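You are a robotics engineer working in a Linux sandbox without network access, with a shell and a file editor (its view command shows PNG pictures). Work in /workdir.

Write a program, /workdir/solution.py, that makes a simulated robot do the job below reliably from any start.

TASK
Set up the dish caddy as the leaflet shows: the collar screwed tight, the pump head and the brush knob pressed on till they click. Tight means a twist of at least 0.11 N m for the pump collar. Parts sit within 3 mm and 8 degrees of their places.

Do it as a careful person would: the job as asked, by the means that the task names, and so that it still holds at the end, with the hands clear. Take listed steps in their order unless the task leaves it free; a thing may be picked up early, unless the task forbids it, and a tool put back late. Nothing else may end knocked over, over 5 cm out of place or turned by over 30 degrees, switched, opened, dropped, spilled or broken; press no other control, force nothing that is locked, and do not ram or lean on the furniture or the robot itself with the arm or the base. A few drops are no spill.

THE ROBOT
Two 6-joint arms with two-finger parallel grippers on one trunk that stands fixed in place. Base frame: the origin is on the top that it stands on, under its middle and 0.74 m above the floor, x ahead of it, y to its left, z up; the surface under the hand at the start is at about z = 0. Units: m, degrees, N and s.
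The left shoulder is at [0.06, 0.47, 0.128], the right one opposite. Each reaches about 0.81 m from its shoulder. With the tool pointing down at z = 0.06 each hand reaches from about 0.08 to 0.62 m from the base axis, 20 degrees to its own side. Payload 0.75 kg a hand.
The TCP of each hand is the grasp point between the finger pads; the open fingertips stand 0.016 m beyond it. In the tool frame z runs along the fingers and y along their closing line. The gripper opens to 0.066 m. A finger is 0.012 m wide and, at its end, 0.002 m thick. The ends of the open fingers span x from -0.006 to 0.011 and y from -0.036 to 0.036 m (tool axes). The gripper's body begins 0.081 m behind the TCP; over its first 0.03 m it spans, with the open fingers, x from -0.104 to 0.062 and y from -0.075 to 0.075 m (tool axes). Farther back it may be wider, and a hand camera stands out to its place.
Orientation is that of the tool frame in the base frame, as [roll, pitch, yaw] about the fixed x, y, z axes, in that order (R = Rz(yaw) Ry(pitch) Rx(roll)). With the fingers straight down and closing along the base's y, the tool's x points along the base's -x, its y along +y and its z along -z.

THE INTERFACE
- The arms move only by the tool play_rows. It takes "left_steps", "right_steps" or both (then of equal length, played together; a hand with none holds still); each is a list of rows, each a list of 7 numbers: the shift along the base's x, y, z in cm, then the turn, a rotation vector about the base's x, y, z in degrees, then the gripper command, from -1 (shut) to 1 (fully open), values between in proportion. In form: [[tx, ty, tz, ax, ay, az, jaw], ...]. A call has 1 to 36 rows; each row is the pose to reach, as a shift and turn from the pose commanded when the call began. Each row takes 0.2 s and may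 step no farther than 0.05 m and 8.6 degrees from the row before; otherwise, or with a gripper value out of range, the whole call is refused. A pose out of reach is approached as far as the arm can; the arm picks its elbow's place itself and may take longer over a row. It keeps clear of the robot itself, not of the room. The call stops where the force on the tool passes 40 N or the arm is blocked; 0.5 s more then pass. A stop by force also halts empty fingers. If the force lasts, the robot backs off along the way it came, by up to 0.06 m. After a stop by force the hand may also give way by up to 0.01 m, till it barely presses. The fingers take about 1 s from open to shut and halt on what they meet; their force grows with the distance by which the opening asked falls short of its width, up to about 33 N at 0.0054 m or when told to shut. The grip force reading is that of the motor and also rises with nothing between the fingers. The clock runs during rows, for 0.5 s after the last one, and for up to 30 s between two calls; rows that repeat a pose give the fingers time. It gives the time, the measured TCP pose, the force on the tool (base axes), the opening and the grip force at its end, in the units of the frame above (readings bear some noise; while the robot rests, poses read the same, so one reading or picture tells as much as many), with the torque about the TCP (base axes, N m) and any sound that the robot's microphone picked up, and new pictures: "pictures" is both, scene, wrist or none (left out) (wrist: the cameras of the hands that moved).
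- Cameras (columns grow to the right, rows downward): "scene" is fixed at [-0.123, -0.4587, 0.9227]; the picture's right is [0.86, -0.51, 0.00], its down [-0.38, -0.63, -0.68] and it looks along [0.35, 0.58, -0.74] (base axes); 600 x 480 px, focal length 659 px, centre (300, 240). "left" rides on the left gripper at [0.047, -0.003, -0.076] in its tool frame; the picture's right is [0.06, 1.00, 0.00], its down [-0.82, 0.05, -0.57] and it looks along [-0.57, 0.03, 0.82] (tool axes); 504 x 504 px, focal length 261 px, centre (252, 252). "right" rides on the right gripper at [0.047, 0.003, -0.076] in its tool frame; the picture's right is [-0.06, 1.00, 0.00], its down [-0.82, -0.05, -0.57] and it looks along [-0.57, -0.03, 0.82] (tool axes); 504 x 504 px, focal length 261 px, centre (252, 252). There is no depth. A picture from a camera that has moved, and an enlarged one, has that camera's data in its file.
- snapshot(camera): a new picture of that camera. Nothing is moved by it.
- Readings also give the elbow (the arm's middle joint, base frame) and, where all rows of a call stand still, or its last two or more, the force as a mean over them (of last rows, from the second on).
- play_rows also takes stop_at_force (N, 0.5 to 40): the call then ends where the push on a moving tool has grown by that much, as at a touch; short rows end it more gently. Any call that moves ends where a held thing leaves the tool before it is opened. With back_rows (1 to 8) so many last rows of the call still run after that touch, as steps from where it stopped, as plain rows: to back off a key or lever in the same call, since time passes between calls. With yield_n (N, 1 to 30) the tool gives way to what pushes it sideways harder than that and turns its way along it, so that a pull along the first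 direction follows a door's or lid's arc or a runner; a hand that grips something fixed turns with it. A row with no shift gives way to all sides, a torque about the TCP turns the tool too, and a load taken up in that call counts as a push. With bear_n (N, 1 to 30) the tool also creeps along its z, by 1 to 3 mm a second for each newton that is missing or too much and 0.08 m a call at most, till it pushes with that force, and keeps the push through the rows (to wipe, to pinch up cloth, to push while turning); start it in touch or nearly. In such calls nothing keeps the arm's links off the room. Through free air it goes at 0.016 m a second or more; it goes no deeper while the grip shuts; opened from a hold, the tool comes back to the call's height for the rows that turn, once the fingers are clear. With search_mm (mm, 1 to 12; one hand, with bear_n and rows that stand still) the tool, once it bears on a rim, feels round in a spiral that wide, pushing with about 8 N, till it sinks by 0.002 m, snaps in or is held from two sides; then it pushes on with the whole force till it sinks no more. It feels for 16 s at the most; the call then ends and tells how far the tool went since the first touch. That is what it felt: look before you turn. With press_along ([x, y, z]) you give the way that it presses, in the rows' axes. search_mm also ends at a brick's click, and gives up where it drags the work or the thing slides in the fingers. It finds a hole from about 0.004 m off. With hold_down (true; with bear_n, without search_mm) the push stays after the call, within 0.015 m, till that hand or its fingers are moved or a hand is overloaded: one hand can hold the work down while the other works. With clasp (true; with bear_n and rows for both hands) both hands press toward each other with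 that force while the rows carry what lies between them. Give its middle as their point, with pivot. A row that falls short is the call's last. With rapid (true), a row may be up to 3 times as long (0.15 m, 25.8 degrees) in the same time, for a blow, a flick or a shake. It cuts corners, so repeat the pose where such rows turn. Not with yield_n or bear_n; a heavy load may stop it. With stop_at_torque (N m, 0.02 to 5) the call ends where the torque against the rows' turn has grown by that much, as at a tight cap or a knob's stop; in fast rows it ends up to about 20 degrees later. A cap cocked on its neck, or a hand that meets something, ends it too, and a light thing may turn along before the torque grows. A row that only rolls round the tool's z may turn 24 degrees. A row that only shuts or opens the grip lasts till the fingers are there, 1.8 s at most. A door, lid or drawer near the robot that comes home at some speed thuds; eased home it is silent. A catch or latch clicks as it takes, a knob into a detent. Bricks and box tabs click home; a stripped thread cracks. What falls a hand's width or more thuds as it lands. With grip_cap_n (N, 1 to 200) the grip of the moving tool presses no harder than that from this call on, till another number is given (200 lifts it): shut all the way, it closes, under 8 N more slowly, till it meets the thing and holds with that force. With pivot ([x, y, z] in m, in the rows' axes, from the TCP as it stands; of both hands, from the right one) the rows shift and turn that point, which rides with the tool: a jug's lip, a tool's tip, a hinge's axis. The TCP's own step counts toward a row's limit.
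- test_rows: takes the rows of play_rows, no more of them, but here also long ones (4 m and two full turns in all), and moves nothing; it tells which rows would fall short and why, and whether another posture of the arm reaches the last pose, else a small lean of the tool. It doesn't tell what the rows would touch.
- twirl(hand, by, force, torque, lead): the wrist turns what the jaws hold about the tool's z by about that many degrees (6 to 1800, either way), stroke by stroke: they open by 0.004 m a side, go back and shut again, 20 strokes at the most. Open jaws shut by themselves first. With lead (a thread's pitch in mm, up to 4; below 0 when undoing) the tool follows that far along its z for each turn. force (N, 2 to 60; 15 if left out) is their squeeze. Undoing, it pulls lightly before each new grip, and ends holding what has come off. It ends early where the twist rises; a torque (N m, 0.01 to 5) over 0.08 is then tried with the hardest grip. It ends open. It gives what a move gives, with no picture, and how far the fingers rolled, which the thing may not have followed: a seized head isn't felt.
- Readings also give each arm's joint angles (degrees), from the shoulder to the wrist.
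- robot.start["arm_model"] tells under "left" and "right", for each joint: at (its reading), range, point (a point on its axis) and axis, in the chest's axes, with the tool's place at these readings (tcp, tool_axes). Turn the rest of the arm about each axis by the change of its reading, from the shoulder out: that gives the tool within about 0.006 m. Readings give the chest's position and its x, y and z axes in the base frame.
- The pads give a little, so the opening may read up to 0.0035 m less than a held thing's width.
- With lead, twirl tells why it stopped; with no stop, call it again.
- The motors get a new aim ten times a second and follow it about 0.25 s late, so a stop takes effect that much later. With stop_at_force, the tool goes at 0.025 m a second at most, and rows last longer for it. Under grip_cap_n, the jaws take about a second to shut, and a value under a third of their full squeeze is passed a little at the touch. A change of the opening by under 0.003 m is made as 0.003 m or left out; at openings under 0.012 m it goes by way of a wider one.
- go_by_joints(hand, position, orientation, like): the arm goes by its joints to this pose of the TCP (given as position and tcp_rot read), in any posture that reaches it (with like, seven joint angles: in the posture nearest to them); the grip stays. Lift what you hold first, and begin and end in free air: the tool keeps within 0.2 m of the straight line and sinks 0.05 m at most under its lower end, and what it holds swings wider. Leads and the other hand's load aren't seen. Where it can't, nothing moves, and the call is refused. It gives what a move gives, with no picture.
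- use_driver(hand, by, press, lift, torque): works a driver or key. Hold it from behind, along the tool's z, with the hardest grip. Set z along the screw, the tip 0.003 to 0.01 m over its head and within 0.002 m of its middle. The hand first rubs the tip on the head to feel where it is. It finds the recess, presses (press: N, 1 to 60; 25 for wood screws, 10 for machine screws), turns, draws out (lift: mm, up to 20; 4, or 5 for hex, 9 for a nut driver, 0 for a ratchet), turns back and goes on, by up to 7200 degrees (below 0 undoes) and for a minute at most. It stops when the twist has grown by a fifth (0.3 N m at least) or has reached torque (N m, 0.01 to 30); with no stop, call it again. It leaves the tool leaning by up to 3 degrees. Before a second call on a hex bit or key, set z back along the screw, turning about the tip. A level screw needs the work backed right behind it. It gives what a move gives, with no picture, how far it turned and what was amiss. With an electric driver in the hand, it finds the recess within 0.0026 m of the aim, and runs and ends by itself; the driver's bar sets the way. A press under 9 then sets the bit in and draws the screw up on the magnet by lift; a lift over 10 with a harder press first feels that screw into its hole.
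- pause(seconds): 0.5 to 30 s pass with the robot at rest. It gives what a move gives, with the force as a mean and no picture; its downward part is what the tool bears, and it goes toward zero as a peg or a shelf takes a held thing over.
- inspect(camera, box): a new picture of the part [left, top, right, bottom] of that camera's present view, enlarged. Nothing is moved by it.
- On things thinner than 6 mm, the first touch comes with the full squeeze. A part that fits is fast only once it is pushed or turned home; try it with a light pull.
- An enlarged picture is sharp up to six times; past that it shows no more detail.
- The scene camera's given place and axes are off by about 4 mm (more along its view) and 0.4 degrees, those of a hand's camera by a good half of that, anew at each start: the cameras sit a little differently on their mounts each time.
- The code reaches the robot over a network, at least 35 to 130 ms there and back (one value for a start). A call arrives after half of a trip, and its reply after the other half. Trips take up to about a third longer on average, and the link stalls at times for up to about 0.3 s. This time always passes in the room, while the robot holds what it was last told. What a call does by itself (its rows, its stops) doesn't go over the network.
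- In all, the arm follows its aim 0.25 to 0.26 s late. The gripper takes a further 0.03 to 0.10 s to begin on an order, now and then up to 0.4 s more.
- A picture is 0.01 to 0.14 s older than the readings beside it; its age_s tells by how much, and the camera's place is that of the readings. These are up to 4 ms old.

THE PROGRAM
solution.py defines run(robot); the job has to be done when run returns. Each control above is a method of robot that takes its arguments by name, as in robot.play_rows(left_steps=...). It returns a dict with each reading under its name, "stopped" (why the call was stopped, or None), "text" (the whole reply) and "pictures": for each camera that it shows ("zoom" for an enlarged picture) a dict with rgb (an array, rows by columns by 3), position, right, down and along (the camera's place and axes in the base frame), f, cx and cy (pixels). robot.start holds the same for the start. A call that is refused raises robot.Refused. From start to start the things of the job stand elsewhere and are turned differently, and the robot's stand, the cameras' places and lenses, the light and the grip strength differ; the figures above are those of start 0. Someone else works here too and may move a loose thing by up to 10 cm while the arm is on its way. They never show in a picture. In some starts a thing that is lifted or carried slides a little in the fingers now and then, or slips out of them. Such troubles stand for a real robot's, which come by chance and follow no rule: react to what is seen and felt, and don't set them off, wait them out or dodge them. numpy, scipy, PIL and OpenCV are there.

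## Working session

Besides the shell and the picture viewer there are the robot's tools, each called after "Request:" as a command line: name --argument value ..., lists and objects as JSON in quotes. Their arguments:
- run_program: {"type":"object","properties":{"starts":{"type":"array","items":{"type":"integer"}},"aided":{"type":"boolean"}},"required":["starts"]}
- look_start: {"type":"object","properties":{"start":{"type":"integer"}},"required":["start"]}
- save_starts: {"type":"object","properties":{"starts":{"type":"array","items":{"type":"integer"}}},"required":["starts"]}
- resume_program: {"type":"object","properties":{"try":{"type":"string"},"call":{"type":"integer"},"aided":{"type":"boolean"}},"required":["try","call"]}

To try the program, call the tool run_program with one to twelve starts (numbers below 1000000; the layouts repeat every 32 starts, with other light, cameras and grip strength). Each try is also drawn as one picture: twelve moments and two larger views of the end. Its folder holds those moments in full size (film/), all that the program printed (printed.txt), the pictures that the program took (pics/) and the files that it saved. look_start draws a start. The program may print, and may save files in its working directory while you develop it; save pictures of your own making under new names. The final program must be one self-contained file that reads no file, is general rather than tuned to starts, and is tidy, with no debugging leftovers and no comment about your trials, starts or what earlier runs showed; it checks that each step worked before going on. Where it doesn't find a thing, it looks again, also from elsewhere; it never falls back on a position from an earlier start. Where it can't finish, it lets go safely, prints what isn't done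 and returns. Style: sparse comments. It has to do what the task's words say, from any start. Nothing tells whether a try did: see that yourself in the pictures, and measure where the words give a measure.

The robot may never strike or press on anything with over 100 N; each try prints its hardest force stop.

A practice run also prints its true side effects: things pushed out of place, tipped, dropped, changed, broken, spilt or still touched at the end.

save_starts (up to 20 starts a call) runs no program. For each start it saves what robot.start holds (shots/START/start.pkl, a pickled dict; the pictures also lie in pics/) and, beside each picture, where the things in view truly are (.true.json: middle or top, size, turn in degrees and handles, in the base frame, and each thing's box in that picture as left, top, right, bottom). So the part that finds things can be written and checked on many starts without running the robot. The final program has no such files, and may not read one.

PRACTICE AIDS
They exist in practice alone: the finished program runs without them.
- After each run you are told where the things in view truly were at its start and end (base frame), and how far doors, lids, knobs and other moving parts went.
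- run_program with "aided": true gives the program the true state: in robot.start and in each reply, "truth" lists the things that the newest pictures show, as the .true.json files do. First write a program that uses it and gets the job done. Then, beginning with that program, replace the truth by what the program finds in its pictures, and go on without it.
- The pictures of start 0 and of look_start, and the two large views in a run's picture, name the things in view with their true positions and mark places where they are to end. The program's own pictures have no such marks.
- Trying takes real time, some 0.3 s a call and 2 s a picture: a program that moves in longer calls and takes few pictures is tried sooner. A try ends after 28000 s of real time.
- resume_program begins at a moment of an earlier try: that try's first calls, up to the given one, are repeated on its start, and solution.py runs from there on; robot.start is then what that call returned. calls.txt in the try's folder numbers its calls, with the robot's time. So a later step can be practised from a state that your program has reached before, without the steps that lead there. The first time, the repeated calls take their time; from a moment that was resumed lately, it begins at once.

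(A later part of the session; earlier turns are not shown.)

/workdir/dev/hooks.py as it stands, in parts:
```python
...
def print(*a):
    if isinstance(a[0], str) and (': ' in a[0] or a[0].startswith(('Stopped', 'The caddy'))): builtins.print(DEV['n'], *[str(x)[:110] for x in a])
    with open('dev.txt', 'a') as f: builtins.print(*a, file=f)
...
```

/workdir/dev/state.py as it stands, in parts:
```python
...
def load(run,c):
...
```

View /workdir/runs/035_start205/film.png

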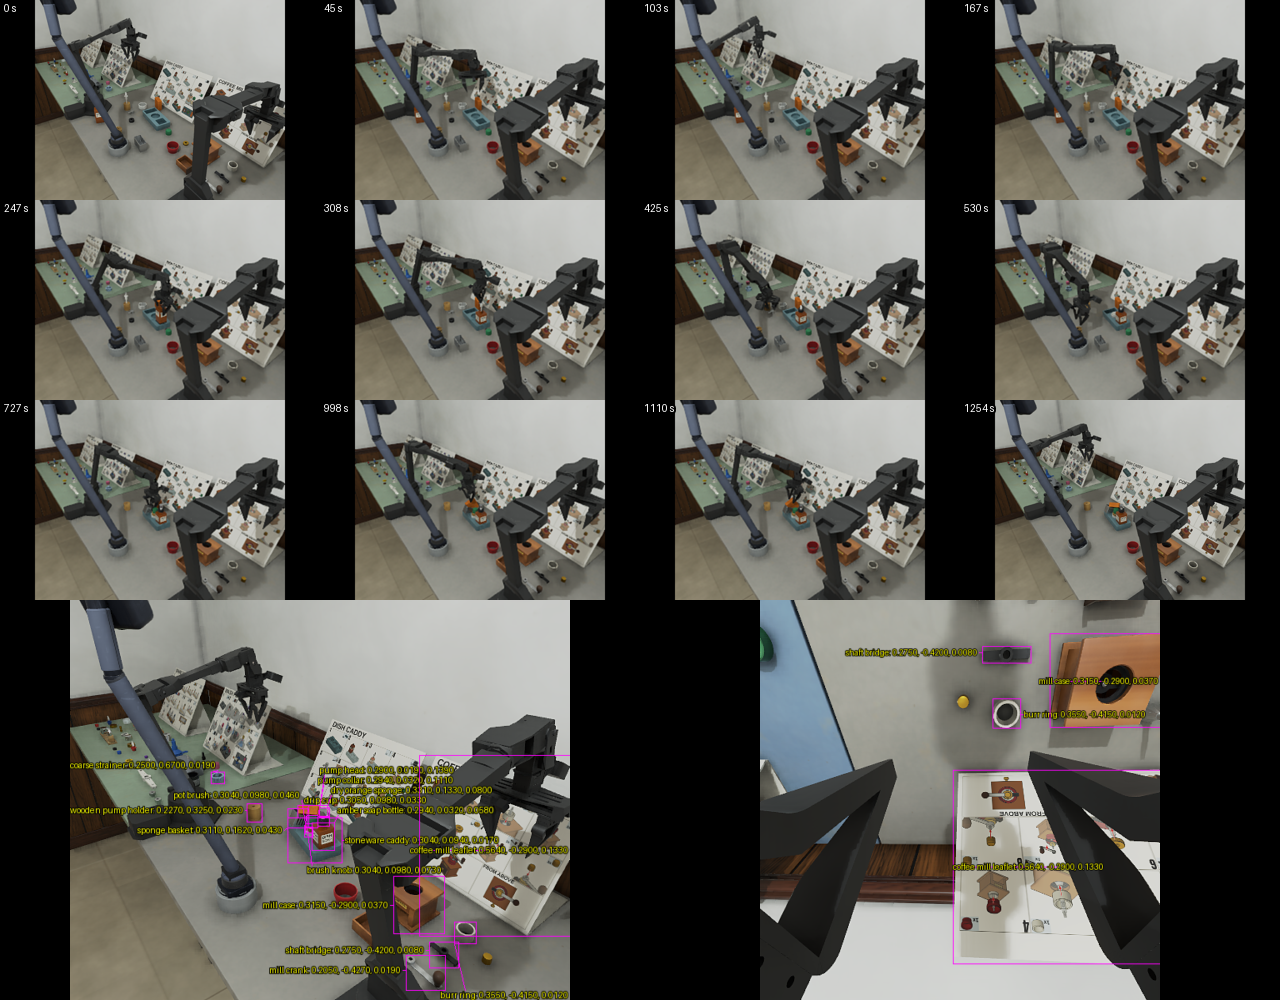

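```bash
cd /workdir/dev; cat lg.sh; cat ../runs/035_start205/printed.txt | tail -15; wc ../runs/035_start205/dev.txt; grep -n "plan\|gripped\|sits\|rests at\|misfit\|relay" ../runs/035_start205/dev.txt | cut -c1-150 | head -90
```

```text
#!/bin/bash
# lg.sh RUN FROM TO
awk -v a=$2 -v b=$3 '{n=($1+0>0)?$1:n} n>=a && n<=b' /workdir/runs/$1/dev.txt | sed -E 's/  +/ /g; s/\[ /[/g; s/ \]/]/g; s/-0\.([] ])/0\1/g; s/([0-9])\.([] ])/\1\2/g; s/:0\./:/g' | awk '/ turn /{printf "%s:%s ", $3,$4; next} {print}' | cut -c1-${4:-150}
435 sponge: it doesn't sit right
486 sponge: it doesn't sit right
496 sponge: the grip missed it
517 sponge: the grip missed it
528 sponge: the grip missed it
537 sponge: the grip missed it
567 sponge: it doesn't show clearly
568 Stopped: the sponge could not be fitted
570 Not done: sponge
  420  4517 24146 ../runs/035_start205/dev.txt
34:53 plan bottle [  0.7 180.  270.   -6. ]
36:62 gripped 49.0 27.1
51:77 rests at -0.6 0.1
54:81 sits? bottle 74 73 0 [-0.2 -0.  -0.1 -0.1 -0.4 -0.1]
55:81 misfit bottle 0
56:81 plan pump [  0.3 330.  135.    6. ]
58:90 gripped 10.6 27.6
80:113 rests at -0.4 -2.0
83:117 sits? pump 54 62 4 [-0.1  0.   0.1 -0.2 -0.2  0. ]
84:117 misfit pump 0
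85:117 plan collar [  0.5 300.  330.    0. ]
87:124 gripped 31.9 27.5
106:143 rests at -0.9 -0.5
109:147 sits? collar 77 76 0 [ 0.1 -0.  -0.2  0.  -0.2  0. ]
111:157 gripped 31.5 27.3
122:169 sits? collar 47 60 5 [-0.1 -0.9  0.2  1.   0.2 -0. ]
123:169 misfit collar 0
124:169 plan head [  1.8 290.  290.  -18. ]
126:178 gripped 20.9 27.0
143:198 rests at 2.4 2.9
150:205 sits? head 65 77 4 [-0.2 -0.1  0.1  0.1 -0.1  0.4]
151:205 misfit head 17
152:205 plan cup [  1.8 330.  330.   -6. ]
154:212 gripped 52.4 12.9
167:227 rests at 0.8 0.6
170:231 sits? cup 76 76 1 [-0.4 -0.4  0.3  0.1 -0.4 -0. ]
171:231 misfit cup 0
172:231 plan brush [  1.8   0.  330.  -12. ]
174:238 gripped 42.7 16.4
188:251 rests at -0.4 -0.2
193:260 sits? brush 59 45 5 [ 0.   1.   0.  -0.1  0.  -0.1]
194:260 misfit brush 17
195:260 relay? 4.7 3.7 left [120. 120.]
196:260 plan knob [  4.4 210.    0.   -6. ]
198:269 gripped 32.9 26.9
209:280 rests at 0.3 0.4
211:283 plan knob [  0.5 210.  240.    6. ]
213:290 gripped 32.9 27.0
230:303 rests at -0.0 0.4
239:314 sits? knob 73 72 1 [ 0.3 -0.2  0.1 -0.4 -0.3 -0. ]
240:314 misfit knob 28
241:314 plan basket [  1.3  90.  270.    6. ]
247:321 gripped 37.3 15.5
265:343 rests at 6.5 7.3
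268:347 sits? basket 34 22 5 [ 0.2 -0.4 -0.1  0.4  0.1 -0.4]
270:349 sits? basket 32 28 5 [-0.1  0.2  0.1  0.  -0.3  0.2]
272:352 sits? basket 49 59 6 [ 0.   0.3  0.1 -1.1 -0.5 -1. ]
273:352 misfit basket 0
274:352 plan sponge [  0.6 270.   90.   12. ]
276:361 gripped 19.3 3.8
294:379 rests at 21.6 30.9
316:406 rests at 2.0 8.1
327:430 sits? sponge 24 23 5 [0. 0. 0. 0. 0. 0.]
329:432 sits? sponge 12 11 5 [0. 0. 0. 0. 0. 0.]
331:435 sits? sponge 9 7 5 [0. 0. 0. 0. 0. 0.]
333:436 plan sponge [  0.3 270.   90.    6. ]
335:445 gripped 18.2 5.3
357:472 rests at -9.0 -8.6
362:481 sits? sponge 37 40 28 [-1.   0.6  0.  -0.2 -0.2 -2.1]
364:483 sits? sponge 31 23 5 [-0.2 -3.9  0.  -0.2 -0.1 -0.6]
366:486 sits? sponge 21 24 5 [0. 0. 0. 0. 0. 0.]
368:487 plan sponge [  0.3 270.   90.    6. ]
370:496 gripped 37.6 7.2
372:498 plan sponge [  1.  90. 270.   6.]
380:508 plan sponge [  1.1  90.  270.    6. ]
382:517 gripped 38.0 7.2
384:519 plan sponge [  1.5 270.   90.   30. ]
386:528 gripped 38.0 6.9
388:530 plan sponge [  1.8 270.   90.  -12. ]
390:537 gripped 38.5 4.1
392:539 plan sponge [  2.5  90.  270.  -12. ]
400:549 plan sponge [  1.1  90.  270.   12. ]
409:558 plan sponge [  2.6  90.  270.  -12. ]
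```

```bash
cd /workdir/dev; sh lg.sh 035_start205 100 205 170
```

```text
100 down 89.0 [0.3 0.2 0.3] [1.4 -3.4 5.5]
101 down 86.0 [0.1 -0.6 0.4] [-7.6 13 -5.8]
102 down 76.0 [0.3 -0.6 -1.7] [10.8 -19.2 5.5]
103 down 66.0 [-0.1 0.1 -1.3] [9.7 -17.8 5.4]
104 down 56.0 [-0.2 0.2 -0.4] [10.5 -17.3 4.6]
105 down 46.0 [0.1 -0.1 0.5] [8.6 -16 4]
106 down 36.0 [-0.1 -0.9 3] [5.2 -8.4 4.9]
107 down 33.0 [-0.1 0 0.5] [-1.8 3.8 1.1]
108 down 23.0 [-0.7 -0.2 0.6] [0.1 -2.6 5.2]
109 down 13.0 [0 -0.5 1.1] [-0.3 1.3 3.5]
110 down 3.0 [0.6 -0.6 1.6] [0.7 -2 5.6]
111 down -0.0 [0.6 0.1 0.2] [4.2 -7.9 3.8]
112 down -3.0 [1.1 -1.6 2.6] [6 -8.7 14.9]
113 look caddy:78 knob:88 pump:36 bottle:58 [-0.1 -0.1 -0.3 0 -0.1 0] held err [1.3 -0.5 0.2] tilt 1.6/0
113 slide 48 69 [-0.2 0 2.9 0.3 8.5 -0.3]
113 rests at -0.4 -2.0
115 opened 43.6 aside 0.7
117 look caddy:81 knob:69 pump:53 bottle:64 [0.1 0.1 -0.1 0 -0.1 0] 
117 sits? pump 54 62 4 [-0.1 0 0.1 -0.2 -0.2 0]
117 misfit pump 0
117 plan collar [0.5 300 330 0]
119 look caddy:71 head:45 collar:72 [-0.5 -0.2 0.4 -0.2 0.1 0] 
124 gripped 31.9 27.5
125 look caddy:72 head:62 collar:58 [-0.2 0 0.6 0.1 0.2 0] held err [1 -1.8 -0.1] tilt 0.5/0
125 in hand [0.3 -0.3 -0.4 0.2 0 0.1]
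128 look caddy:79 knob:87 collar:51 pump:75 bottle:56 [0.2 0 0.4 0 0 0] held err [1.4 0.3 -0.9] tilt 1.0/1
128 slide 51 61 [0 0 0 0 0 0]
131 look caddy:83 knob:90 collar:52 pump:77 bottle:57 [0.1 0.1 0 0.1 -0.1 0] held err [1.2 0.5 -0.2] tilt 0.8/0
131 offer 38.0 [-0.2 -0.3 0.8]
132 down 33.0 [0.1 -0.3 -0.4] [9.3 -16.3 3.7]
133 down 30.0 [-0.3 0.1 -1.5] [9.5 -16.8 3.4]
134 down 20.0 [0.1 -0.2 -0.9] [8.8 -17.2 3.4]
135 down 16.0 [0 0.1 0.8] [8.2 -14.8 4.4]
138 look caddy:80 collar:61 pump:74 bottle:74 [0 0 -0.2 0 -0.1 0] held err [1.2 -0.2 0] tilt 1.0/0
138 offer 14.0 [-0.2 -0.3 -0.1]
139 down 9.0 [-0.2 0.1 -2.7] [8.7 -16 1.8]
140 down 6.0 [-0.5 0.7 -3.3] [9.6 -16.8 2.7]
141 down 0.0 [-0.5 0.6 -0.7] [9.4 -16.9 4.2]
142 down -3.0 [-0.2 0.3 2.1] [7.7 -13.5 8.1]
143 look caddy:80 collar:60 pump:62 bottle:61 [-0.1 0 -0.2 0.1 -0.1 0] held err [1 0.3 0.2] tilt 0.5/0
143 slide 58 71 [0 0 -0.4 -0.2 2.4 0]
143 rests at -0.9 -0.5
145 opened 64.8 aside -0.1
147 look caddy:83 knob:74 collar:77 pump:52 bottle:65 [0 0 0.1 0 0 0] 
147 sits? collar 77 76 0 [0.1 0 -0.2 0 -0.2 0]
150 look caddy:81 knob:80 collar:72 pump:55 bottle:68 [0 0.1 0 0 0 0] 
157 gripped 31.5 27.3
24:0 48:3 72:3 96:5 120:5 144:8 168:14 192:14 216:33 169 look caddy:60 knob:71 collar:41 pump:61 bottle:74 [-0.1 0 -0.1 0 0 0] 
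169 sits? collar 47 60 5 [-0.1 -0.9 0.2 1 0.2 0]
169 misfit collar 0
169 plan head [1.8 290 290 -18]
171 look caddy:89 head:84 cup:76 holder:63 [-0.3 0.3 0.5 0.1 0.3 0.1] 
178 gripped 20.9 27.0
179 look head:66 cup:68 holder:58 [0 0.2 -0.2 0 0.2 0] 
179 in hand [0 -0.2 -1.8 -0.8 -0.2 -0.2]
183 look caddy:89 head:68 knob:73 collar:76 bottle:87 [-0.1 0.2 0.1 0 0 0] 
183 spin -0.1
183 slide 68 78 [0 0 0 0 0 0]
188 look caddy:89 head:64 knob:74 collar:86 bottle:73 [0 0.1 0.2 -0.1 0 0] 
188 offer 14.0 [0 1 -2.2]
193 look caddy:90 head:64 knob:73 collar:91 bottle:79 [-0.2 0 0.5 -0.1 0 0] 
193 offer 14.0 [0.6 -0.3 -0.2]
194 down 9.0 [0.2 0.5 -0.4] [13.6 -17.2 3.5]
195 down 6.0 [0.1 0.1 0.8] [12.4 -14.9 8]
196 down 0.0 [0.1 -0.2 3.5] [8.4 -9.8 14]
197 down -3.0 [0.1 -0.6 5.4] [9.7 -11 18]
198 look caddy:84 head:62 knob:71 collar:90 bottle:73 [0 0 0.1 0 0 0] 
198 spin -0.0
198 slide 64 74 [0 0 0 0 0 0]
198 rests at 2.4 2.9
199 press 4.0 [-0.1 0.2 2.9] [-7.8 12.7 2.5]
200 press 6.0 [-0.2 -0.2 2.8] [4.6 -4.5 15.9]
201 SOUND heard snap
201 press 8.0 [-0.5 0 -0.8] [6.2 -5.8 14.6]
203 opened 52.7 aside 1.3
205 look caddy:81 head:65 knob:68 collar:57 bottle:61 [-0.1 0.1 0.2 0 0 0] 
205 sits? head 65 77 4 [-0.2 -0.1 0.1 0.1 -0.1 0.4]
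205 misfit head 17
205 plan cup [1.8 330 330 -6]
```

```bash
cd /workdir/dev; sh lg.sh 035_start205 314 436 170; cat hooks.py | head -80
```

```text
314 look caddy:77 sponge:76 head:56 knob:67 cup:62 brush:63 collar:25 pump:39 bottle:70 [0 0 0.1 -0.1 0 0] 
314 sits? knob 73 72 1 [0.3 -0.2 0.1 -0.4 -0.3 0]
314 misfit knob 28
314 plan basket [1.3 90 270 6]
316 look basket:52 [-0.5 -0.2 -5.5 0 -0.1 0] 
316 maybe basket 0 36 [97.7 -48.8]
316 maybe basket 0 20 [93.5 -86]
316 found basket 36 [97.7 -48.8]
316 look basket:49 [-0.5 0 -4.4 0 -0.1 0] 
321 gripped 37.3 15.5
322 look basket:29 [0 0 0 0 0 0] 
322 in hand [0 -1.6 0.3 -0.6 -0.1 0]
326 look caddy:67 sponge:54 knob:76 cup:64 brush:59 basket:29 [-0.1 0 0.5 -0.1 0 0] held err [5.1 -1 -7.2] tilt 0.7/1
326 slide 24 45 [-0.3 0.1 -3.8 0 -10.7 0.2]
331 look caddy:38 sponge:66 knob:61 cup:69 brush:74 basket:33 [-0.2 0 0.6 -0.1 0 0] held err [7.1 -1.5 -4.3] tilt 0.0/10
331 offer 32.0 [1.6 -0.1 0.7]
335 look caddy:55 sponge:68 knob:67 cup:73 brush:72 basket:32 [-0.2 0 0.6 0 0 0] held err [6.9 -0.7 -4.5] tilt 0.2/10
335 offer 32.0 [-0.5 -0.2 -0.5]
336 down 27.0 [0.3 0.2 0.8] [-0.2 0 3.9]
337 down 24.0 [0.1 0.4 0.4] [1.8 -1.2 5.1]
338 down 14.0 [0.7 -0.9 2.9] [1.8 0.3 7]
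339 down 11.0 [2 -1.3 3.3] [3.4 -2.8 8.7]
340 down 8.0 [2.6 -1.3 3.3] [2.3 0.5 6.7]
341 down 5.0 [2.6 -1 2.8] [1.5 2.8 5.4]
342 down 2.0 [2.7 -0.9 4.5] [6.4 -3.9 14.9]
343 look caddy:34 sponge:66 knob:50 cup:69 brush:85 basket:09 [0.1 0 -0.1 0.1 0.1 0] held err [7.2 -1.2 -6.7] tilt 0.8/26
343 slide 8 18 [0 0 0 0 0 0]
343 rests at 6.5 7.3
345 opened 52.4 aside 1.1
347 look caddy:63 sponge:75 knob:70 cup:63 brush:73 basket:33 [0 0 0.3 -0.1 0.1 0] 
347 sits? basket 34 22 5 [0.2 -0.4 -0.1 0.4 0.1 -0.4]
349 look caddy:61 sponge:81 head:53 knob:79 cup:71 brush:62 collar:48 basket:32 bottle:59 [0 0.2 0.5 -0.1 -0.2 0] 
349 sits? basket 32 28 5 [-0.1 0.2 0.1 0 -0.3 0.2]
352 look caddy:56 head:64 knob:69 cup:72 brush:55 collar:26 basket:42 bottle:65 [0 -0.1 0.4 0 -0.1 0] 
352 sits? basket 49 59 6 [0 0.3 0.1 -1.1 -0.5 -1]
352 misfit basket 0
352 plan sponge [0.6 270 90 12]
355 look caddy:68 sponge:79 basket:29 [0 0 -0.1 0.2 0 0] 
361 gripped 19.3 3.8
362 look caddy:76 sponge:82 basket:21 [-0.2 -0.1 -0.6 0 0 0] held err [-0.6 -0.4 0.5] tilt 0.4/0
362 in hand [0.2 0.2 -1.2 0.1 -0.2 0.1]
365 look caddy:55 sponge:76 knob:74 cup:63 brush:57 basket:13 bottle:64 [0 0 1 0 0 0] held err [1.5 0 -1.2] tilt 1.3/1
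365 slide 77 87 [0 0 0 0 0 0]
369 look caddy:55 sponge:63 knob:73 cup:65 brush:56 basket:16 bottle:65 [0.2 0 0.4 0.1 -0.2 0] held err [-0.1 0.3 -0.9] tilt 0.9/1
369 offer 47.0 [-1.2 -0.3 0.1]
371 look caddy:52 sponge:62 knob:74 cup:66 brush:58 basket:11 bottle:77 [0.1 0 0.4 0 -0.2 0] held err [0 0.2 -0.9] tilt 0.3/0
371 offer 47.0 [0.4 -0.1 0.1]
372 down 42.0 [0.9 0 0.5] [0.8 -1.8 5.1]
373 down 39.0 [1.1 0 0] [3.7 -2.1 7.1]
374 down 29.0 [1.2 -0.3 2.9] [0.1 -1 7.1]
375 down 26.0 [0.8 -0.9 3.7] [1.5 -0.7 9.9]
376 down 23.0 [0.5 -1 3.8] [0.2 0.8 6.3]
377 down 20.0 [0.2 -1.3 3.5] [0.7 -2.8 9.1]
378 down 17.0 [1 -2.5 4.6] [-1.4 -1.4 10.4]
379 look caddy:52 sponge:13 knob:71 cup:69 brush:62 basket:14 [0.1 0 0.5 0 0 0] held err [-5.6 0.3 -9.7] tilt 0.9/16
379 slide 11 49 [-2.1 -0.3 -6.8 0 -16.6 -0.6]
379 rests at 21.6 30.9
382 look caddy:33 sponge:62 knob:74 cup:74 brush:68 basket:65 [0 0 0.5 0 0.3 0] held err [-0.6 0.1 -2.1] tilt 1.2/1
382 offer 47.0 [-3.6 1.8 -0.1]
385 look caddy:41 sponge:66 knob:71 cup:65 brush:68 basket:11 [0 0 0.6 -0.1 0 0] held err [0.4 -0.7 -2.6] tilt 0.8/1
385 offer 47.0 [1.4 -0.7 0.4]
389 look caddy:37 sponge:64 knob:74 cup:73 brush:66 basket:21 [0 0 0.6 0 -0.1 0] held err [-0.5 0 -2.6] tilt 0.4/1
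389 offer 47.0 [-1.5 0.1 0.3]
394 look caddy:27 sponge:64 knob:75 cup:66 brush:65 basket:22 [0 0 0.7 0 -0.1 0] held err [-0.3 -0.3 -2.8] tilt 0.4/1
394 offer 47.0 [-0.3 0.1 0.2]
395 down 42.0 [-0.6 0.1 -2] [0.7 -0.3 4.2]
396 down 39.0 [0.7 0.2 0] [6.8 -6.5 2.9]
397 down 29.0 [-0.2 -0.4 2.3] [1.2 -1.4 8.5]
398 down 26.0 [-0.1 -1 2.1] [1.6 -0.6 9.4]
399 down 23.0 [0 -1.3 2] [0.7 -0.8 10]
400 down 20.0 [0 -1.4 2.7] [1.6 -2 8.5]
401 down 17.0 [0.1 -1.4 1.6] [-4.5 4.6 5.4]
402 down 7.0 [0.4 -1.5 2.5] [1.4 -4 9.3]
403 down 4.0 [0.3 -1.6 2.7] [-1 -0.9 7.7]
404 down 1.0 [0.5 -1.3 2.3] [2 -2.8 10]
405 down -2.0 [0.4 -1.4 4] [-3.9 4.8 8]
406 look caddy:23 sponge:11 knob:73 cup:77 brush:76 basket:14 [-0.1 0.1 0.1 0 -0.1 0] held err [-4.2 0.8 -28.5] tilt 0.7/19
406 slide 10 55 [4.2 -0.4 -5.2 -0.5 -2.5 0.9]
406 rests at 2.0 8.1
411 look caddy:38 sponge:15 knob:65 cup:71 brush:79 basket:16 [-0.2 0 0.3 -0.1 0 0] held err [-6.2 0 -27] tilt 0.3/22
411 offer 0.5 [2.3 -1.6 2.5]
416 look caddy:49 sponge:11 knob:68 cup:74 brush:83 basket:28 [-0.1 0 0.1 -0.1 0 0] held err [-5.8 0.4 -27.7] tilt 0.3/22
416 offer 0.5 [2 -0.1 1.8]
421 look caddy:48 sponge:10 knob:62 cup:73 brush:79 basket:29 [0 0 -0.1 -0.1 0 0] held err [-7.1 0.4 -28.1] tilt 0.3/22
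421 offer 0.5 [1.7 -0.3 1.4]
426 look caddy:51 sponge:10 knob:66 cup:74 brush:83 basket:27 [0 0 -0.2 -0.1 0 0] held err [-7.4 0.3 -28.4] tilt 0.4/22
426 offer 0.5 [1.6 -0.4 1.1]
428 opened 17.5 aside -0.0
430 look caddy:38 sponge:10 knob:79 cup:70 brush:50 basket:21 [-0.2 -0.1 1.4 0 0.1 0] 
430 sits? sponge 24 23 5 [0 0 0 0 0 0]
432 look caddy:37 sponge:11 knob:66 cup:39 brush:33 basket:15 holder:65 bottle:50 [-0.1 0.2 0.4 -0.1 -0.1 0] 
432 sits? sponge 12 11 5 [0 0 0 0 0 0]
435 look caddy:21 sponge:07 knob:40 cup:34 brush:31 basket:10 holder:80 [-0.1 -0.1 0.6 -0.1 0.1 0] 
435 sits? sponge 9 7 5 [0 0 0 0 0 0]
sponge: it doesn't sit right
436 plan sponge [0.3 270 90 6]
import pickle, time, traceback
np.set_printoptions(precision=1, suppress=True, linewidth=200)
import builtins
def print(*a):
    if isinstance(a[0], str) and (': ' in a[0] or a[0].startswith(('Stopped', 'The caddy'))): builtins.print(DEV['n'], *[str(x)[:110] for x in a])
    with open('dev.txt', 'a') as f: builtins.print(*a, file=f)
DEV = dict(calls=[], looks=[], n=0, states={})
DEV_JOB = []
TRUE_NAME = {'stoneware caddy':'caddy','amber soap bottle':'bottle','soap pump':'pump','drip cup':'cup','pot brush':'brush','sponge basket':'basket','dry orange sponge':'sponge','pump collar':'collar','pump head':'head','brush knob':'knob','wooden pump holder':'holder'}
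def dev_strip(r):
    r = dict(r)
    r['pictures'] = {k: {a: b for a, b in p.items() if a != 'rgb'} for k, p in r.get('pictures', {}).items()}
    return r
class DevRobot:
    def __init__(s, robot):
        s.r, s.start, s.Refused = robot, robot.start, robot.Refused
        DEV['calls'].append(('start', {}, dev_strip(robot.start)))
    def __getattr__(s, name):
        def call(**kw):
            if DEV_JOB: DEV['states'][DEV['n']] = dev_state(DEV_JOB[0])
            DEV['n'] += 1
            r = getattr(s.r, name)(**kw)
            DEV['calls'].append((name, kw, dev_strip(r)))
            if r.get('stopped'): print(DEV['n'], 'STOPPED', r['stopped'][:200])
            for k in r:
                if 'sound' in k or 'heard' in k: print(DEV['n'], 'SOUND', k, r[k])
            return r
        return call
def dev_wrap(robot): return DevRobot(robot)
def dev_note(*a): print(DEV['n'], *[round(x, 1) if isinstance(x, float) else x for x in a if x is not None])
def dev_sound(arm): return None
def dev_truth(reply):
    out = {}
    for t in reply.get('truth', []):
        if t['name'] in TRUE_NAME: out[TRUE_NAME[t['name']]] = t
    return out
def dev_look(job, arm, view, marks):
    tr = dev_truth(arm.reply)
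    DEV['looks'].append(dict(n=DEV['n'], side=arm.side, cam=view.camera.world(), mount=arm.mount, hand=arm.hand.world(), res=arm.hand.T, width=arm.width, held=arm.held and arm.held.name, things={n: t.world() for n, t in job.things.items()}, parts={n: pose_no(t.part) for n, t in job.things.items()}, marks={t.name: m for t, m in marks.items()}, truth=tr, q=arm.q, error=arm.error))
    o = ''
    if arm.held and arm.held.name in tr and 'caddy' in tr and job.things['caddy'] in marks and arm.held.name != 'head':
        h, c = arm.held, job.things['caddy']
        est = apply(h.world(), np.array([0, 0, tr[h.name]['size'][2] / 2])) - c.world()[:3, 3]
        o = f"held err {(est - tr[h.name]['centre'] + (*tr['caddy']['centre'][:2], 0)) / MM} tilt {tilt_of(h.world()) / DEG:.1f}/{tr[h.name]['tilt']}"
    print(DEV['n'], 'look', ' '.join(f'{t.name}:{m:.2f}' for t, m in marks.items()), untwist(arm.hand.T) / spread(1, 1, 1, 1), o)
def dev_survey(job):
    tr = dev_truth(job.robot.start)
    print('error', job.left.error / np.r_[[DEG] * 6, spread(1, 1, 1, 1), spread(1, 1, 1, 1)], 'cpu', round(time.process_time()))
    print('leaflets', [f.T[:2, 3] / MM for f in job.leaflets])
    print(' '.join(f"{n}{(t.world()[:2, 3] - tr[n]['centre'][:2]) / MM}" for n, t in job.things.items() if n in tr))
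def dev_save(job):
    DEV['states'][DEV['n']] = dev_state(job)
    print('cpu', round(time.process_time()), 'calls', DEV['n'], 'time', job.left.reply['time_s'])
    pickle.dump(DEV, open('log.pkl', 'wb'))
def dev_finish(job, arm, step):
    pass

def dev_state(job):
    def pn(t): return None if t.parent is None else getattr(t.parent, 'name', 'hand')
    arms = [dict(error=a.error, sag=a.sag, aim=a.aim, opening=a.opening, mount=a.mount, res=a.hand.T, held=a.held and a.held.name) for a in job.arms]
    return dict(arms=arms, things={n: (t.T, pn(t)) for n, t in job.things.items()}, parts={n: pose_no(t.part) for n, t in job.things.items()}, homes={n: t.home for n, t in job.things.items()}, extra=dict(done=list(job.done), turned=job.turned, mishaps=list(job.mishaps)), fix=[f.T for f in job.body + job.leaflets])
def dev_restore(robot):
    import base64
    start, st, n = pickle.loads(base64.b64decode(RESUME))
    robot = dev_wrap(robot); now = robot.start; robot.start = {**start, **now}; DEV['n'] = n
    job = Job(robot); DEV_JOB.append(job)
    job.things = {n: Thing(pose_by_no(n, st.get('parts', {}).get(n, 0)), T) for n, (T, p) in st['things'].items()}
    for n, (T, p) in st['things'].items(): job.things[n].parent = job.things.get(p)
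    for k, v in st['extra'].items(): setattr(job, k, v)
    job.leaflets = [leaflet_fixture(T[0, 3] - .0965, T[1, 3]) for T in st['fix'][3:]]
    for n, h in st.get('homes', {}).items(): job.things[n].home = h
    for a, d in zip(job.arms, st['arms']):
        a.error, a.sag, a.aim, a.opening, a.mount, a.hand.T = (d[k] for k in ('error', 'sag', 'aim', 'opening', 'mount', 'res'))
        a.held = job.things.get(d['held']); a.hold = STEP_OF.get(d['held']); a.read(robot.start)
        if a.held: a.held.grip(a.held.T, PAD)
    return job
def brief(r, names):
    tr = dev_truth(r)
    return ' '.join(f"{n}:{np.array(tr[n]['centre']) * 1e3},{tr[n]['yaw']:.0f},t{tr[n]['tilt']}" for n in names if n in tr)
```

```bash
cd /workdir/dev; grep " turn " ../runs/035_start205/dev.txt | cut -c1-120; cat draw.py; cat crop.py; python3 - <<'E'
import pickle, numpy as np
np.set_printoptions(precision=2, suppress=True, linewidth=200)
D = pickle.load(open('../runs/035_start205/log.pkl','rb'))
for n in range(150,170):
    name, kw, r = D['calls'][n]
    print(n, np.array(r['left_position'])*1e3, r['left_tcp_rot'], r['left_force'], r['left_torque'], r['left_gripper_width'], r['left_joint angles'], r.get('heard'))
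E
```

```text
158 turn 24 0 0.6 [ 0.3  0.2 -4.8]
159 turn 48 3 0.4 [ 0.4  0.1 -4.1]
160 turn 72 3 2.0 [-0.   0.1 -5.2]
161 turn 96 5 0.8 [-0.2  0.4 -5.4]
162 turn 120 5 0.5 [ 0.1  0.1 -5.7]
163 turn 144 8 1.8 [ 0.2  0.2 -5.7]
164 turn 168 14 -0.1 [-0.2  1.3 -5.8]
165 turn 192 14 0.3 [ 0.2  1.7 -5.7]
166 turn 216 33 -0.6 [ 0.4  1.6 -3.7]
import sys,pickle,json,glob;sys.path.insert(0,'/workdir/src');sys.path.insert(0,'/workdir/dev')
from g_scene import *
from PIL import Image
from mont import mont
np.set_printoptions(precision=2,suppress=True,linewidth=200)
def pose_by_no(n, k): return PARTS[n].poses[min(k - (n == 'pump'),len(PARTS[n].poses)-1)] if k else PARTS[n]
def looks(run):
    L=pickle.load(open(f'/workdir/runs/{run}/log.pkl','rb'))
    pics={}
    for f in glob.glob(f'/workdir/runs/{run}/pics/*.json'):
        if 'true' in f: continue
        j=json.load(open(f));pics[tuple(np.round(j['position'],4))+tuple(np.round(j['right'],3))]=f,j
    return L,pics
def picture(run,L,n,side='left'):
    off=L['n']-(len(L['calls'])-1)
    p=dict(L['calls'][n-off][2]['pictures'][side]);best=None
    for f in glob.glob(f'/workdir/runs/{run}/pics/*_{side}.json'):
        j=json.load(open(f));k=int(f.split('/')[-1][:3])
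        d=np.abs(np.r_[np.subtract(j['position'],p['position']),np.subtract(j['right'],p['right'])]).sum()+1e-5*abs(k-n)
        if best is None or d<best[0]: best=d,f
    p['rgb']=np.array(Image.open(best[1].replace('.json','.png')).convert('RGB'));return p
def view_of(run,L,lk):
    hand=Frame(lk['hand']);v=View(picture(run,L,lk['n'],lk['side']),Frame(lk['mount'],hand),lk['width'])
    return v,{n:Thing(pose_by_no(n,lk.get('parts',{}).get(n,0)),T) for n,T in lk['things'].items()}
def overlay(v,things,s=2,mask=True):
    im=cv2.resize(v.rgb,None,fx=s,fy=s,interpolation=cv2.INTER_CUBIC)
    if mask:
        cs,_=cv2.findContours(cv2.resize(v.clear,None,fx=s,fy=s),cv2.RETR_LIST,cv2.CHAIN_APPROX_NONE);cv2.drawContours(im,cs,-1,(255,255,0),1)
    for t in things.values():
        e=visible_edges(v,t,things.values())
        for p in v.pixels(apply(t.world(),e[:,:3])): cv2.circle(im,tuple(np.round((p+.5)*s-.5).astype(int)),1,(255,0,0),-1)
    return im
if __name__=='__main__':
    run=sys.argv[1];L=pickle.load(open(f'/workdir/runs/{run}/log.pkl','rb'));ims=[]
    for n in map(int,sys.argv[2:]):
        lk=min(L['looks'],key=lambda l:abs(l['n']-n));im=overlay(*view_of(run,L,lk));cv2.putText(im,str(lk['n']),(5,30),0,1,(0,0,255),2);ims.append(im)
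    mont(ims,'/workdir/tmp/m.png',min(len(ims),3 if len(ims)>4 else 2),(.5 if len(ims)>4 else .7) if len(ims)>1 else 1)
"""crop.py RUN name n...: overlay cropped round a thing"""
import sys;sys.path.insert(0,'/workdir/dev')
from draw import *
run,name=sys.argv[1:3];L=pickle.load(open(f'/workdir/runs/{run}/log.pkl','rb'));ims=[]
for n in map(int,sys.argv[3:]):
    lk=min(L['looks'],key=lambda l:abs(l['n']-n));v,th=view_of(run,L,lk);t=th[name]
    p=v.pixels(apply(t.world(),t.shape.skin));c=(p.min(0)+p.max(0))/2;h=int(np.ptp(p,axis=0).max()*.65)+5
    im=cv2.getRectSubPix(overlay(v,th,4),(8*h,8*h),tuple(map(float,c*4)));im=cv2.resize(im,(480,480),interpolation=cv2.INTER_AREA)
    cv2.putText(im,str(lk['n']),(5,30),0,1,(0,0,255),2);ims.append(im)
mont(ims,'/workdir/tmp/m.png',min(len(ims),3),1)
150 [291.9  38.6 178. ] [179.1, 0.0, -84.9] [0.4, 0.4, -1.6] [0.01, -0.09, 0.03] 0.0448 [61.4, 27.4, 0.0, 60.5, 0.8, 92.3, 156.5] None
151 [292.4  37.4 114.2] [177.9, 0.5, -84.6] [0.4, -2.0, 5.1] [0.34, 0.05, -0.04] 0.0448 [61.1, 29.4, 0.0, 69.5, 1.7, 82.4, 156.2] None
152 [292.6  37.4 113.1] [178.0, 0.4, -84.6] [5.1, -12.2, 0.0] [0.04, 0.13, 0.03] 0.0448 [61.0, 29.4, 0.0, 69.7, 1.7, 82.0, 156.2] None
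153 [292.6  37.2 113.1] [177.8, 0.2, -84.6] [8.4, -16.3, 1.0] [0.3, 0.05, -0.01] 0.0448 [61.0, 29.3, 0.0, 69.9, 1.9, 81.9, 156.1] None
154 [293.4  37.4 114.8] [178.2, -0.1, -84.6] [9.2, -17.1, 2.3] [0.21, 0.25, 0.0] 0.0448 [61.0, 29.0, 0.0, 70.0, 1.7, 81.6, 156.1] None
155 [293.1  37.5 114.1] [178.2, 0.0, -84.6] [0.2, 1.8, -2.0] [-0.36, -0.06, 0.01] 0.0448 [61.0, 29.0, 0.0, 70.1, 1.7, 81.5, 156.1] None
156 [293.   37.6 114.4] [178.2, 0.0, -84.6] [-3.3, 6.1, 0.2] [-0.32, -0.08, 0.03] 0.0315 [61.0, 29.0, 0.0, 70.1, 1.7, 81.6, 156.1] None
157 [293.   37.5 114.6] [178.2, 0.0, -84.6] [-2.0, 5.3, 0.7] [-0.33, -0.09, -0.02] 0.0315 [61.0, 29.0, 0.0, 70.1, 1.7, 81.6, 156.1] None
158 [293.3  37.2 114.3] [178.5, -1.0, -108.5] [8.9, -18.3, 0.6] [0.41, 0.11, 0.0] 0.0315 [60.9, 28.9, 0.0, 70.3, 1.8, 81.2, 132.1] None
159 [293.4  37.1 115. ] [179.1, -1.8, -132.4] [5.9, -13.8, 0.4] [0.46, 0.16, 0.03] 0.0315 [60.9, 28.8, 0.0, 70.3, 2.0, 81.2, 108.1] None
160 [293.   37.1 113.9] [-179.9, -2.0, -156.5] [8.4, -14.8, 2.0] [0.51, 0.19, 0.03] 0.0315 [60.9, 28.6, 0.0, 70.9, 2.1, 80.6, 84.0] None
161 [292.9  37.4 113.8] [-179.0, -2.0, 179.5] [-3.0, 6.9, 0.8] [0.06, -0.07, 0.05] 0.0315 [60.8, 28.6, 0.0, 70.9, 2.3, 80.6, 59.9] None
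162 [293.2  37.  113.5] [-178.1, -1.3, 155.5] [-2.0, 5.7, 0.5] [0.07, -0.16, 0.05] 0.0315 [60.8, 28.6, 0.0, 71.0, 2.3, 80.4, 35.9] None
163 [293.3  37.1 113.5] [-177.6, -0.5, 131.7] [-1.5, 1.5, 1.8] [0.13, -0.08, 0.08] 0.0313 [60.7, 28.6, 0.0, 71.0, 2.5, 80.5, 11.9] None
164 [292.9  38.1 113.4] [-177.3, 0.2, 108.0] [-4.7, 7.3, -0.1] [0.24, -0.07, 0.14] 0.0313 [60.6, 28.6, 0.0, 71.0, 2.7, 80.8, -12.0] None
165 [293.2  38.5 113.5] [-177.5, 1.2, 83.9] [-8.0, 14.9, 0.3] [-0.16, -0.27, 0.14] 0.0313 [60.5, 28.6, 0.0, 70.9, 2.7, 80.9, -36.0] None
166 [293.4  38.4 115.5] [-178.1, 2.2, 60.4] [-4.7, 10.0, -0.6] [0.28, -0.1, 0.33] 0.0313 [60.4, 28.7, 0.0, 70.5, 2.8, 81.4, -59.6] None
167 [293.3  37.4 115.5] [-178.2, 2.4, 59.5] [-2.1, 2.9, -0.5] [0.36, 0.09, -0.03] 0.0445 [60.5, 28.7, 0.0, 70.5, 3.0, 81.2, -60.6] None
168 [294.9  38.5 163.1] [-177.6, 3.6, 59.3] [-0.1, -1.3, -7.8] [-0.29, -0.19, -0.01] 0.0445 [59.7, 27.8, 0.0, 62.9, 4.3, 89.7, -61.2] None
169 [295.   38.5 163.6] [-177.6, 3.6, 59.3] [-0.7, -0.4, -7.6] [-0.25, -0.19, -0.02] 0.0445 [59.7, 27.7, 0.0, 62.9, 4.3, 89.7, -61.2] None
```

```bash
cd /workdir/dev; cat ../src/d_parts.py | sed -n 1,137p; for r in ../runs/035_start*; do echo -n "$(basename $r) "; grep " turn " $r/dev.txt | awk '{gsub(/[\[\]]/," "); printf "%s:%s(%s) ", $3,$4,$8}' | cut -c1-330; echo; done; python3 crop.py 035_start205 collar 147 150 169 183 198 205
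```

```text
from c_vision import *  #dev


# ------------------------------------------------------------------- parts

def well(at, floor, top, *section):
    return Loft(ring(floor, *section, edge=0), ring(top, *section), ring(top + 5, *section, edge=0),
                at=(at, 0), hole=True)


def sponge_shape(width):
    section = 0.12 * width, width / 2, 33
    return Shape(Loft(ring(1.5, *section, 0.5), ring(72.4 - 0.1 * width, *section)))


SHAPES = {
    "caddy": Shape(Loft(ring(0, 11, 97.7, 46.8, 0), ring(34, 10.4, 97.7, 46.8), sides=0),
                   well(-64, 6, 34, 4.5, 25.5, 25.5), well(4, 20, 34, 27.5), well(68, 6, 34, 3.4, 19.5, 38.5),
                   step=3),
    "bottle": Shape(Loft(ring(1.5, 4.8, 24.8, 24.8, 0.5), ring(86.7, 4.8, 24.8, 24.8)),
                    Loft(ring(86.7, 12.3, edge=0.3), ring(102.8, 12.3)), well(0, 20, 102.8, 8.3), step=3),
    "holder": Shape(Loft(ring(0, 22, edge=0.5), ring(45.9, 22)), well(0, 8, 45.9, 4.5)),
    "pump": Shape(Loft(ring(0, 2.9, edge=0), ring(64, 2.9, edge=0), ring(70.5, 7.7, edge=0.5), ring(91, 7.7, edge=0)),
                  Loft(ring(91, 12.3, edge=0), ring(92.2, 12.3)),
                  Loft(ring(92.2, 6, edge=0), ring(110.3, 6, edge=0.5)),
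                  Loft(ring(110.3, 4, edge=0), ring(120, 4, edge=0.5))),
    "collar": Shape(Loft(ring(0, 16.1, edge=0.7), ring(15.7, 16.1)), well(0, -1, 15.7, 6.2)),
    "head": Shape(Loft(ring(0, 10.5, edge=0.5), ring(17.5, 10.4)),
                  Loft(ring(13.2, 1, 4, 13.5, 0.3), ring(15.8, 1, 4, 13.5), at=(0, -21.6)), step=1.5),
    "cup": Shape(Loft(ring(1.5, 27, edge=0.5), ring(25.8, 27)), well(0, 3, 25.8, 23.6)),
    "brush": Shape(Loft(ring(0, 20, edge=0), ring(23.5, 20, edge=0), sides=0),
                   Loft(ring(23.5, 22), ring(34.4, 22), ring(36.5, 20.2, edge=0)),
                   Loft(ring(36.5, 6, edge=0.5), ring(45.3, 6, edge=0.5))),
    "knob": Shape(Loft(ring(1.5, 16.8, edge=0.7), ring(18.2, 16.8, edge=0), ring(25.7, 14.2))),
    "basket": Shape(Loft(ring(1.5, 3, 18.9, 37.9, 0.5), ring(45.9, 3, 18.9, 37.9)), well(0, 3, 45.9, 1, 16.9, 35.9)),
    "sponge": sponge_shape(27.6),
}


def bored(name, radius, depth):
    bore = Loft(ring(-5, radius, edge=0), ring(0, radius, edge=1.5), ring(depth, radius, edge=0), hole=True)
    return Shape(*SHAPES[name].lofts, bore, step=1.5)


UNDERSIDES = {
    **SHAPES, "collar": bored("collar", 13, 13), "knob": bored("knob", 6, 11),
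    "brush": Shape(Loft(ring(0, 21, edge=0.3), ring(23.5, 20, edge=0), sides=0.5), *SHAPES["brush"].lofts[1:]),
    "basket": Shape(SHAPES["basket"].lofts[0], well(0, 8, 45.9, 1, 16.9, 35.9)),
}


class Part:
    """What a part looks like from above.

    face is the height of its top outline in mm, tint its red-green and green-blue
    chroma, shade its log brightness against the table with the spread of that, and
    symmetry how many times it repeats in a full turn (0 for a round one).
    """

    def __init__(self, name, face, tint, shade, symmetry):
        self.name, self.shape, self.face = name, SHAPES[name], face * MM
        self.tint, self.shade, self.symmetry = np.array(tint), shade, symmetry
        self.better, self.poses = None, [self]

    def fall(self, tilt, spin, point, width, face, symmetry=1, tint=None):
        """Add the pose that this one tips into about its y axis, once spun about z.

        Gripped at that point, across that width, the part can be tipped back.
        """
        fallen = copy.copy(self)
        rotation = turn((0, tilt * DEG, 0)) @ turn((0, 0, spin * DEG)) @ self.shape.rest[:3, :3]
        fallen.shape = Tumbled(UNDERSIDES[self.name], rotation, np.array(point) * MM)
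        fallen.face, fallen.symmetry, fallen.better = face * MM, symmetry, self
        fallen.middle, fallen.width = apply(fallen.shape.rest, np.array(point) * MM)[2] / MM, width
        fallen.tint = np.array(tint or self.tint)
        self.poses.append(fallen)
        return fallen

    def likeness(self, colours):
        size = np.linalg.norm(self.tint)
        along = self.tint / size
        off = colours[..., :2] - self.tint
        chi = ((off @ along / (0.014 + 0.25 * size)) ** 2 + (off @ (-along[1], along[0]) / (0.016 + 0.1 * size)) ** 2
               + ((colours[..., 2] - self.shade[0]) / self.shade[1]) ** 2)
        return (1 + chi / 4) ** -2


PARTS = {part.name: part for part in (
    Part("caddy", 34, (-0.055, -0.027), (-0.1, 0.6), 1),
    Part("bottle", 86.7, (0.21, 0.11), (-0.5, 0.5), 4),
    Part("holder", 45.9, (0.085, 0.115), (-0.12, 0.4), 0),
    Part("pump", 92.2, (-0.001, -0.006), (0.2, 0.3), 0),
    Part("collar", 15.7, (-0.002, -0.016), (-0.95, 0.4), 0),
    Part("head", 17, (-0.003, -0.016), (0.3, 0.3), 1),
    Part("cup", 25.8, (-0.003, -0.007), (0.05, 0.5), 0),
    Part("brush", 34.4, (0.067, 0.119), (0.0, 0.35), 0),
    Part("knob", 24, (-0.2, 0.107), (-0.22, 0.4), 0),
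    Part("basket", 45.9, (-0.004, -0.013), (-0.15, 0.6), 2),
    Part("sponge", 69.6, (0.183, 0.2), (-0.18, 0.35), 2),
)}

PARTS["bottle"].fall(90, 0, (0, 0, 50), 50, 48)
PARTS["pump"].poses.clear()  # it stands only in its holder
PARTS["pump"].fall(84, 0, (0, 0, 101), 12, 10)
PARTS["collar"].fall(90, 0, (0, 0, 8), 32.5, 18).fall(90, 0, (0, 0, 8), 32.5, 15.7, 0)
PARTS["cup"].fall(90, 0, (0, 0, 13), 54, 30).fall(90, 0, (0, 0, 13), 54, 24.3, 0)
PARTS["brush"].fall(89, 0, (0, 0, 29), 44, 25, tint=(0.028, 0.08)).fall(58, 0, (0, 0, 29), 44, 30)
PARTS["knob"].fall(90, 0, (0, 0, 11), 34, 19).fall(90, 0, (0, 0, 11), 34, 24.2, 0)
PARTS["basket"].fall(90, 90, (0, 0, 30), 38, 75).fall(90, 90, (15, 0, 23), 46, 37.8)
PARTS["basket"].poses[1].fall(90, 0, (0, 0, 30), 38, 44.4, 2)

IN_HOLDER = pose((0, 0, 8 * MM))


class Thing(Frame):
    """A part at its place; home is the pose that a seat or a hand holds it in."""

    def __init__(self, part, T, parent=None):
        super().__init__(T, parent)
        self.name, self.part, self.shape = part.name, part, part.shape
        self.home, self.dropped = T if parent else None, False

    def attach(self, parent):
        super().attach(parent)
        self.home, self.dropped, self.shape = None, False, self.part.shape

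    def fall(self):
        self.attach(None)
        self.T, self.dropped = levelled(self.T), True

    def grip(self, T, pad):
        self.T = self.home = T
        self.pivot = inv(T) @ pose(pad)

    def squeeze(self, width):
        if self.name == "sponge":
            self.shape = sponge_shape(max(width / MM - 0.4, 7))
035_start192 24:7(0.7) 48:7(0.2) 72:5(-0.1) 96:6(-0.2) 120:8(-0.2) 144:10(-0.4) 168:6(-0.5) 192:4(-0.6) 216:3(-0.5) 240:10(-0.8) 264:6(-1.3) 288:4(-1.9) 312:5(-2.3) 336:11(-0.7) 360:8(-1.) 384:2(-1.2) 408:4(-1.2) 432:5(-1.5) 456:8(-1.9) 480:3(-1.9) 504:2(-2.1) 528:4(-2.2) 552:1(-2.4) 576:6(-2.4) 600:11(-3.2) 624:6(-3.3) 648:6(1.1) 672:4(0.8)

035_start193 24:7(0.8) 48:9(0.7) 72:4(0.4) 96:8(0.2) 120:4(0.3) 144:1(0.3) 168:2(-0.1) 192:-1(-0.4) 216:9(-0.6) 240:6(-1.) 264:3(-1.2) 288:9(-1.6) 312:1(-1.7) 336:5(0.1) 360:5(-0.2) 384:9(-0.3) 408:5(-0.5) 432:2(-0.3) 456:0(-0.6) 480:8(-0.5) 504:2(-0.7) 528:3(-1.) 552:6(-1.3) 576:3(-1.8) 600:9(-2.2) 624:6(-2.3) 648:8(-0.3) 672:4(-0.5) 678:5(

035_start196 24:8(-1.3) 48:9(-1.4) 72:6(-1.8) 96:0(-1.9) 120:8(-2.1) 144:0(-2.) 168:-1(-1.9) 192:1(-2.1) 216:7(-2.5) 240:10(-2.7) 264:0(-3.1) 288:5(-3.4) 312:2(-3.7) 336:9(0.5) 360:9(0.1) 384:8(-0.4) 408:7(-1.2) 432:2(-1.1) 456:-3(-0.9) 480:12(-1.) 504:5(-1.3) 528:10(-1.7) 552:3(-2.1) 576:8(-2.8) 600:1(-3.4) 624:6(-3.5) 648:7(0.) 672:3(-0.1)

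035_start198 24:8(-0.4) 48:8(-0.7) 72:2(-0.7) 96:6(-1.) 120:-1(-1.) 144:-2(-1.1) 168:3(-1.1) 192:2(-1.2) 216:5(-1.6) 240:7(-2.) 264:9(-2.1) 288:8(-2.6) 312:4(-2.9) 336:11(0.4) 360:16(-0.1) 384:7(-0.4) 408:0(-0.5) 432:0(-0.5) 456:4(-0.6) 480:-3(-0.7) 504:2(-0.9) 528:5(-1.2) 552:7(-1.7) 576:10(-1.9) 600:8(-2.9) 624:1(-3.) 648:6(-0.5) 672:7(-0.

035_start201 24:6(-0.2) 48:4(-0.3) 72:2(-0.7) 96:8(-1.) 120:-1(-1.1) 144:5(-1.2) 168:7(-1.3) 192:-1(-1.5) 216:4(-1.9) 240:3(-2.2) 264:4(-2.3) 288:5(-2.8) 312:2(-3.3) 336:3(-0.3) 360:-1(-0.6) 384:1(-0.6) 408:6(-0.9) 432:5(-1.1) 456:4(-1.3) 480:-3(-1.4) 504:2(-1.4) 528:0(-1.9) 552:6(-2.3) 576:4(-2.5) 600:4(-2.8) 624:9(-3.1) 648:10(-0.8) 672:6(

035_start204 24:6(0.6) 48:9(-0.1) 72:8(-0.4) 96:7(-0.5) 120:4(-0.6) 144:4(-0.7) 168:4(-0.7) 192:11(-0.7) 216:6(-0.9) 240:10(-1.4) 264:8(-1.7) 288:6(-2.3) 312:7(-2.5) 336:2(-0.6) 360:2(-0.8) 384:4(-1.) 408:8(-1.4) 432:2(-1.5) 456:4(-1.8) 480:9(-1.8) 504:5(-2.1) 528:8(-2.2) 552:6(-2.6) 576:6(-2.6) 600:6(-2.9) 624:6(-3.1) 648:1(0.2) 672:7(0.2) 

035_start205 24:0(-4.8) 48:3(-4.1) 72:3(-5.2) 96:5(-5.4) 120:5(-5.7) 144:8(-5.7) 168:14(-5.8) 192:14(-5.7) 216:33(-3.7) 

035_start206 24:3(-0.) 48:6(-0.4) 72:6(-0.7) 96:5(-0.9) 120:-2(-1.1) 144:-4(-1.3) 168:2(-1.2) 192:4(-1.4) 216:3(-1.5) 240:7(-1.9) 264:9(-2.2) 288:10(-2.6) 312:6(-3.) 336:-2(-0.3) 360:7(-0.5) 384:-1(-0.7) 408:2(-0.8) 432:-5(-0.9) 456:0(-0.9) 480:1(-1.1) 504:-3(-1.4) 528:5(-1.6) 552:3(-1.9) 576:7(-2.1) 600:5(-2.3) 624:6(-2.8) 648:10(-0.4) 672:

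035_start212 24:3(-0.5) 48:3(-0.9) 72:1(-1.2) 96:9(-1.2) 120:3(-1.6) 144:1(-1.7) 168:1(-1.7) 192:4(-1.8) 216:1(-1.8) 240:1(-2.1) 264:2(-2.7) 288:3(-3.) 312:4(-3.3) 336:0(0.) 360:10(-0.4) 384:4(-0.5) 408:6(-0.7) 432:4(-0.9) 456:2(-1.) 480:0(-1.1) 504:6(-0.9) 528:1(-1.4) 552:0(-1.5) 576:-2(-1.9) 600:6(-2.1) 624:7(-2.4) 648:2(-0.3) 672:8(-0.3) 

035_start218 24:9(0.6) 48:7(0.6) 72:11(0.1) 96:2(0.1) 120:6(-0.2) 144:7(-0.2) 168:5(-0.4) 192:5(-0.6) 216:5(-0.9) 240:1(-1.3) 264:8(-1.6) 288:8(-1.9) 312:11(-2.5) 336:4(1.4) 360:4(1.1) 384:4(1.) 408:12(0.7) 432:8(0.8) 456:8(0.5) 480:6(0.4) 504:4(-0.2) 528:1(-0.4) 552:6(-0.6) 576:4(-1.) 600:6(-1.1) 624:3(-1.4) 648:5(0.2) 672:9(0.1) 678:8(0.) 

035_start219 24:5(-1.3) 48:1(-1.4) 72:8(-1.8) 96:1(-2.3) 120:4(-2.4) 144:-3(-2.5) 168:3(-2.5) 192:-5(-2.4) 216:7(-2.5) 240:8(-2.5) 264:7(-3.2) 288:8(-3.8) 312:3(-3.7) 336:6(0.4) 360:5(0.4) 384:3(0.2) 408:7(0.1) 432:1(0.) 456:0(0.) 480:-3(-0.4) 504:0(-0.3) 528:8(-0.5) 552:4(-0.7) 576:9(-1.4) 600:2(-2.3) 624:1(-2.5) 648:3(0.1) 672:0(-0.2) 678:

035_start220 24:5(-0.7) 48:3(-0.9) 72:5(-1.3) 96:8(-1.6) 120:8(-1.6) 144:5(-1.7) 168:5(-1.7) 192:7(-1.9) 216:8(-2.) 240:7(-1.9) 264:10(-2.7) 288:7(-3.) 312:5(-3.2) 336:6(-0.7) 360:7(-0.8) 384:5(-1.1) 408:9(-1.4) 432:-4(-1.5) 456:-1(-1.6) 480:2(-1.6) 504:8(-1.7) 528:11(-1.9) 552:7(-2.1) 576:9(-2.7) 600:11(-2.8) 624:5(-3.2) 648:5(-0.1) 672:5(-
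```

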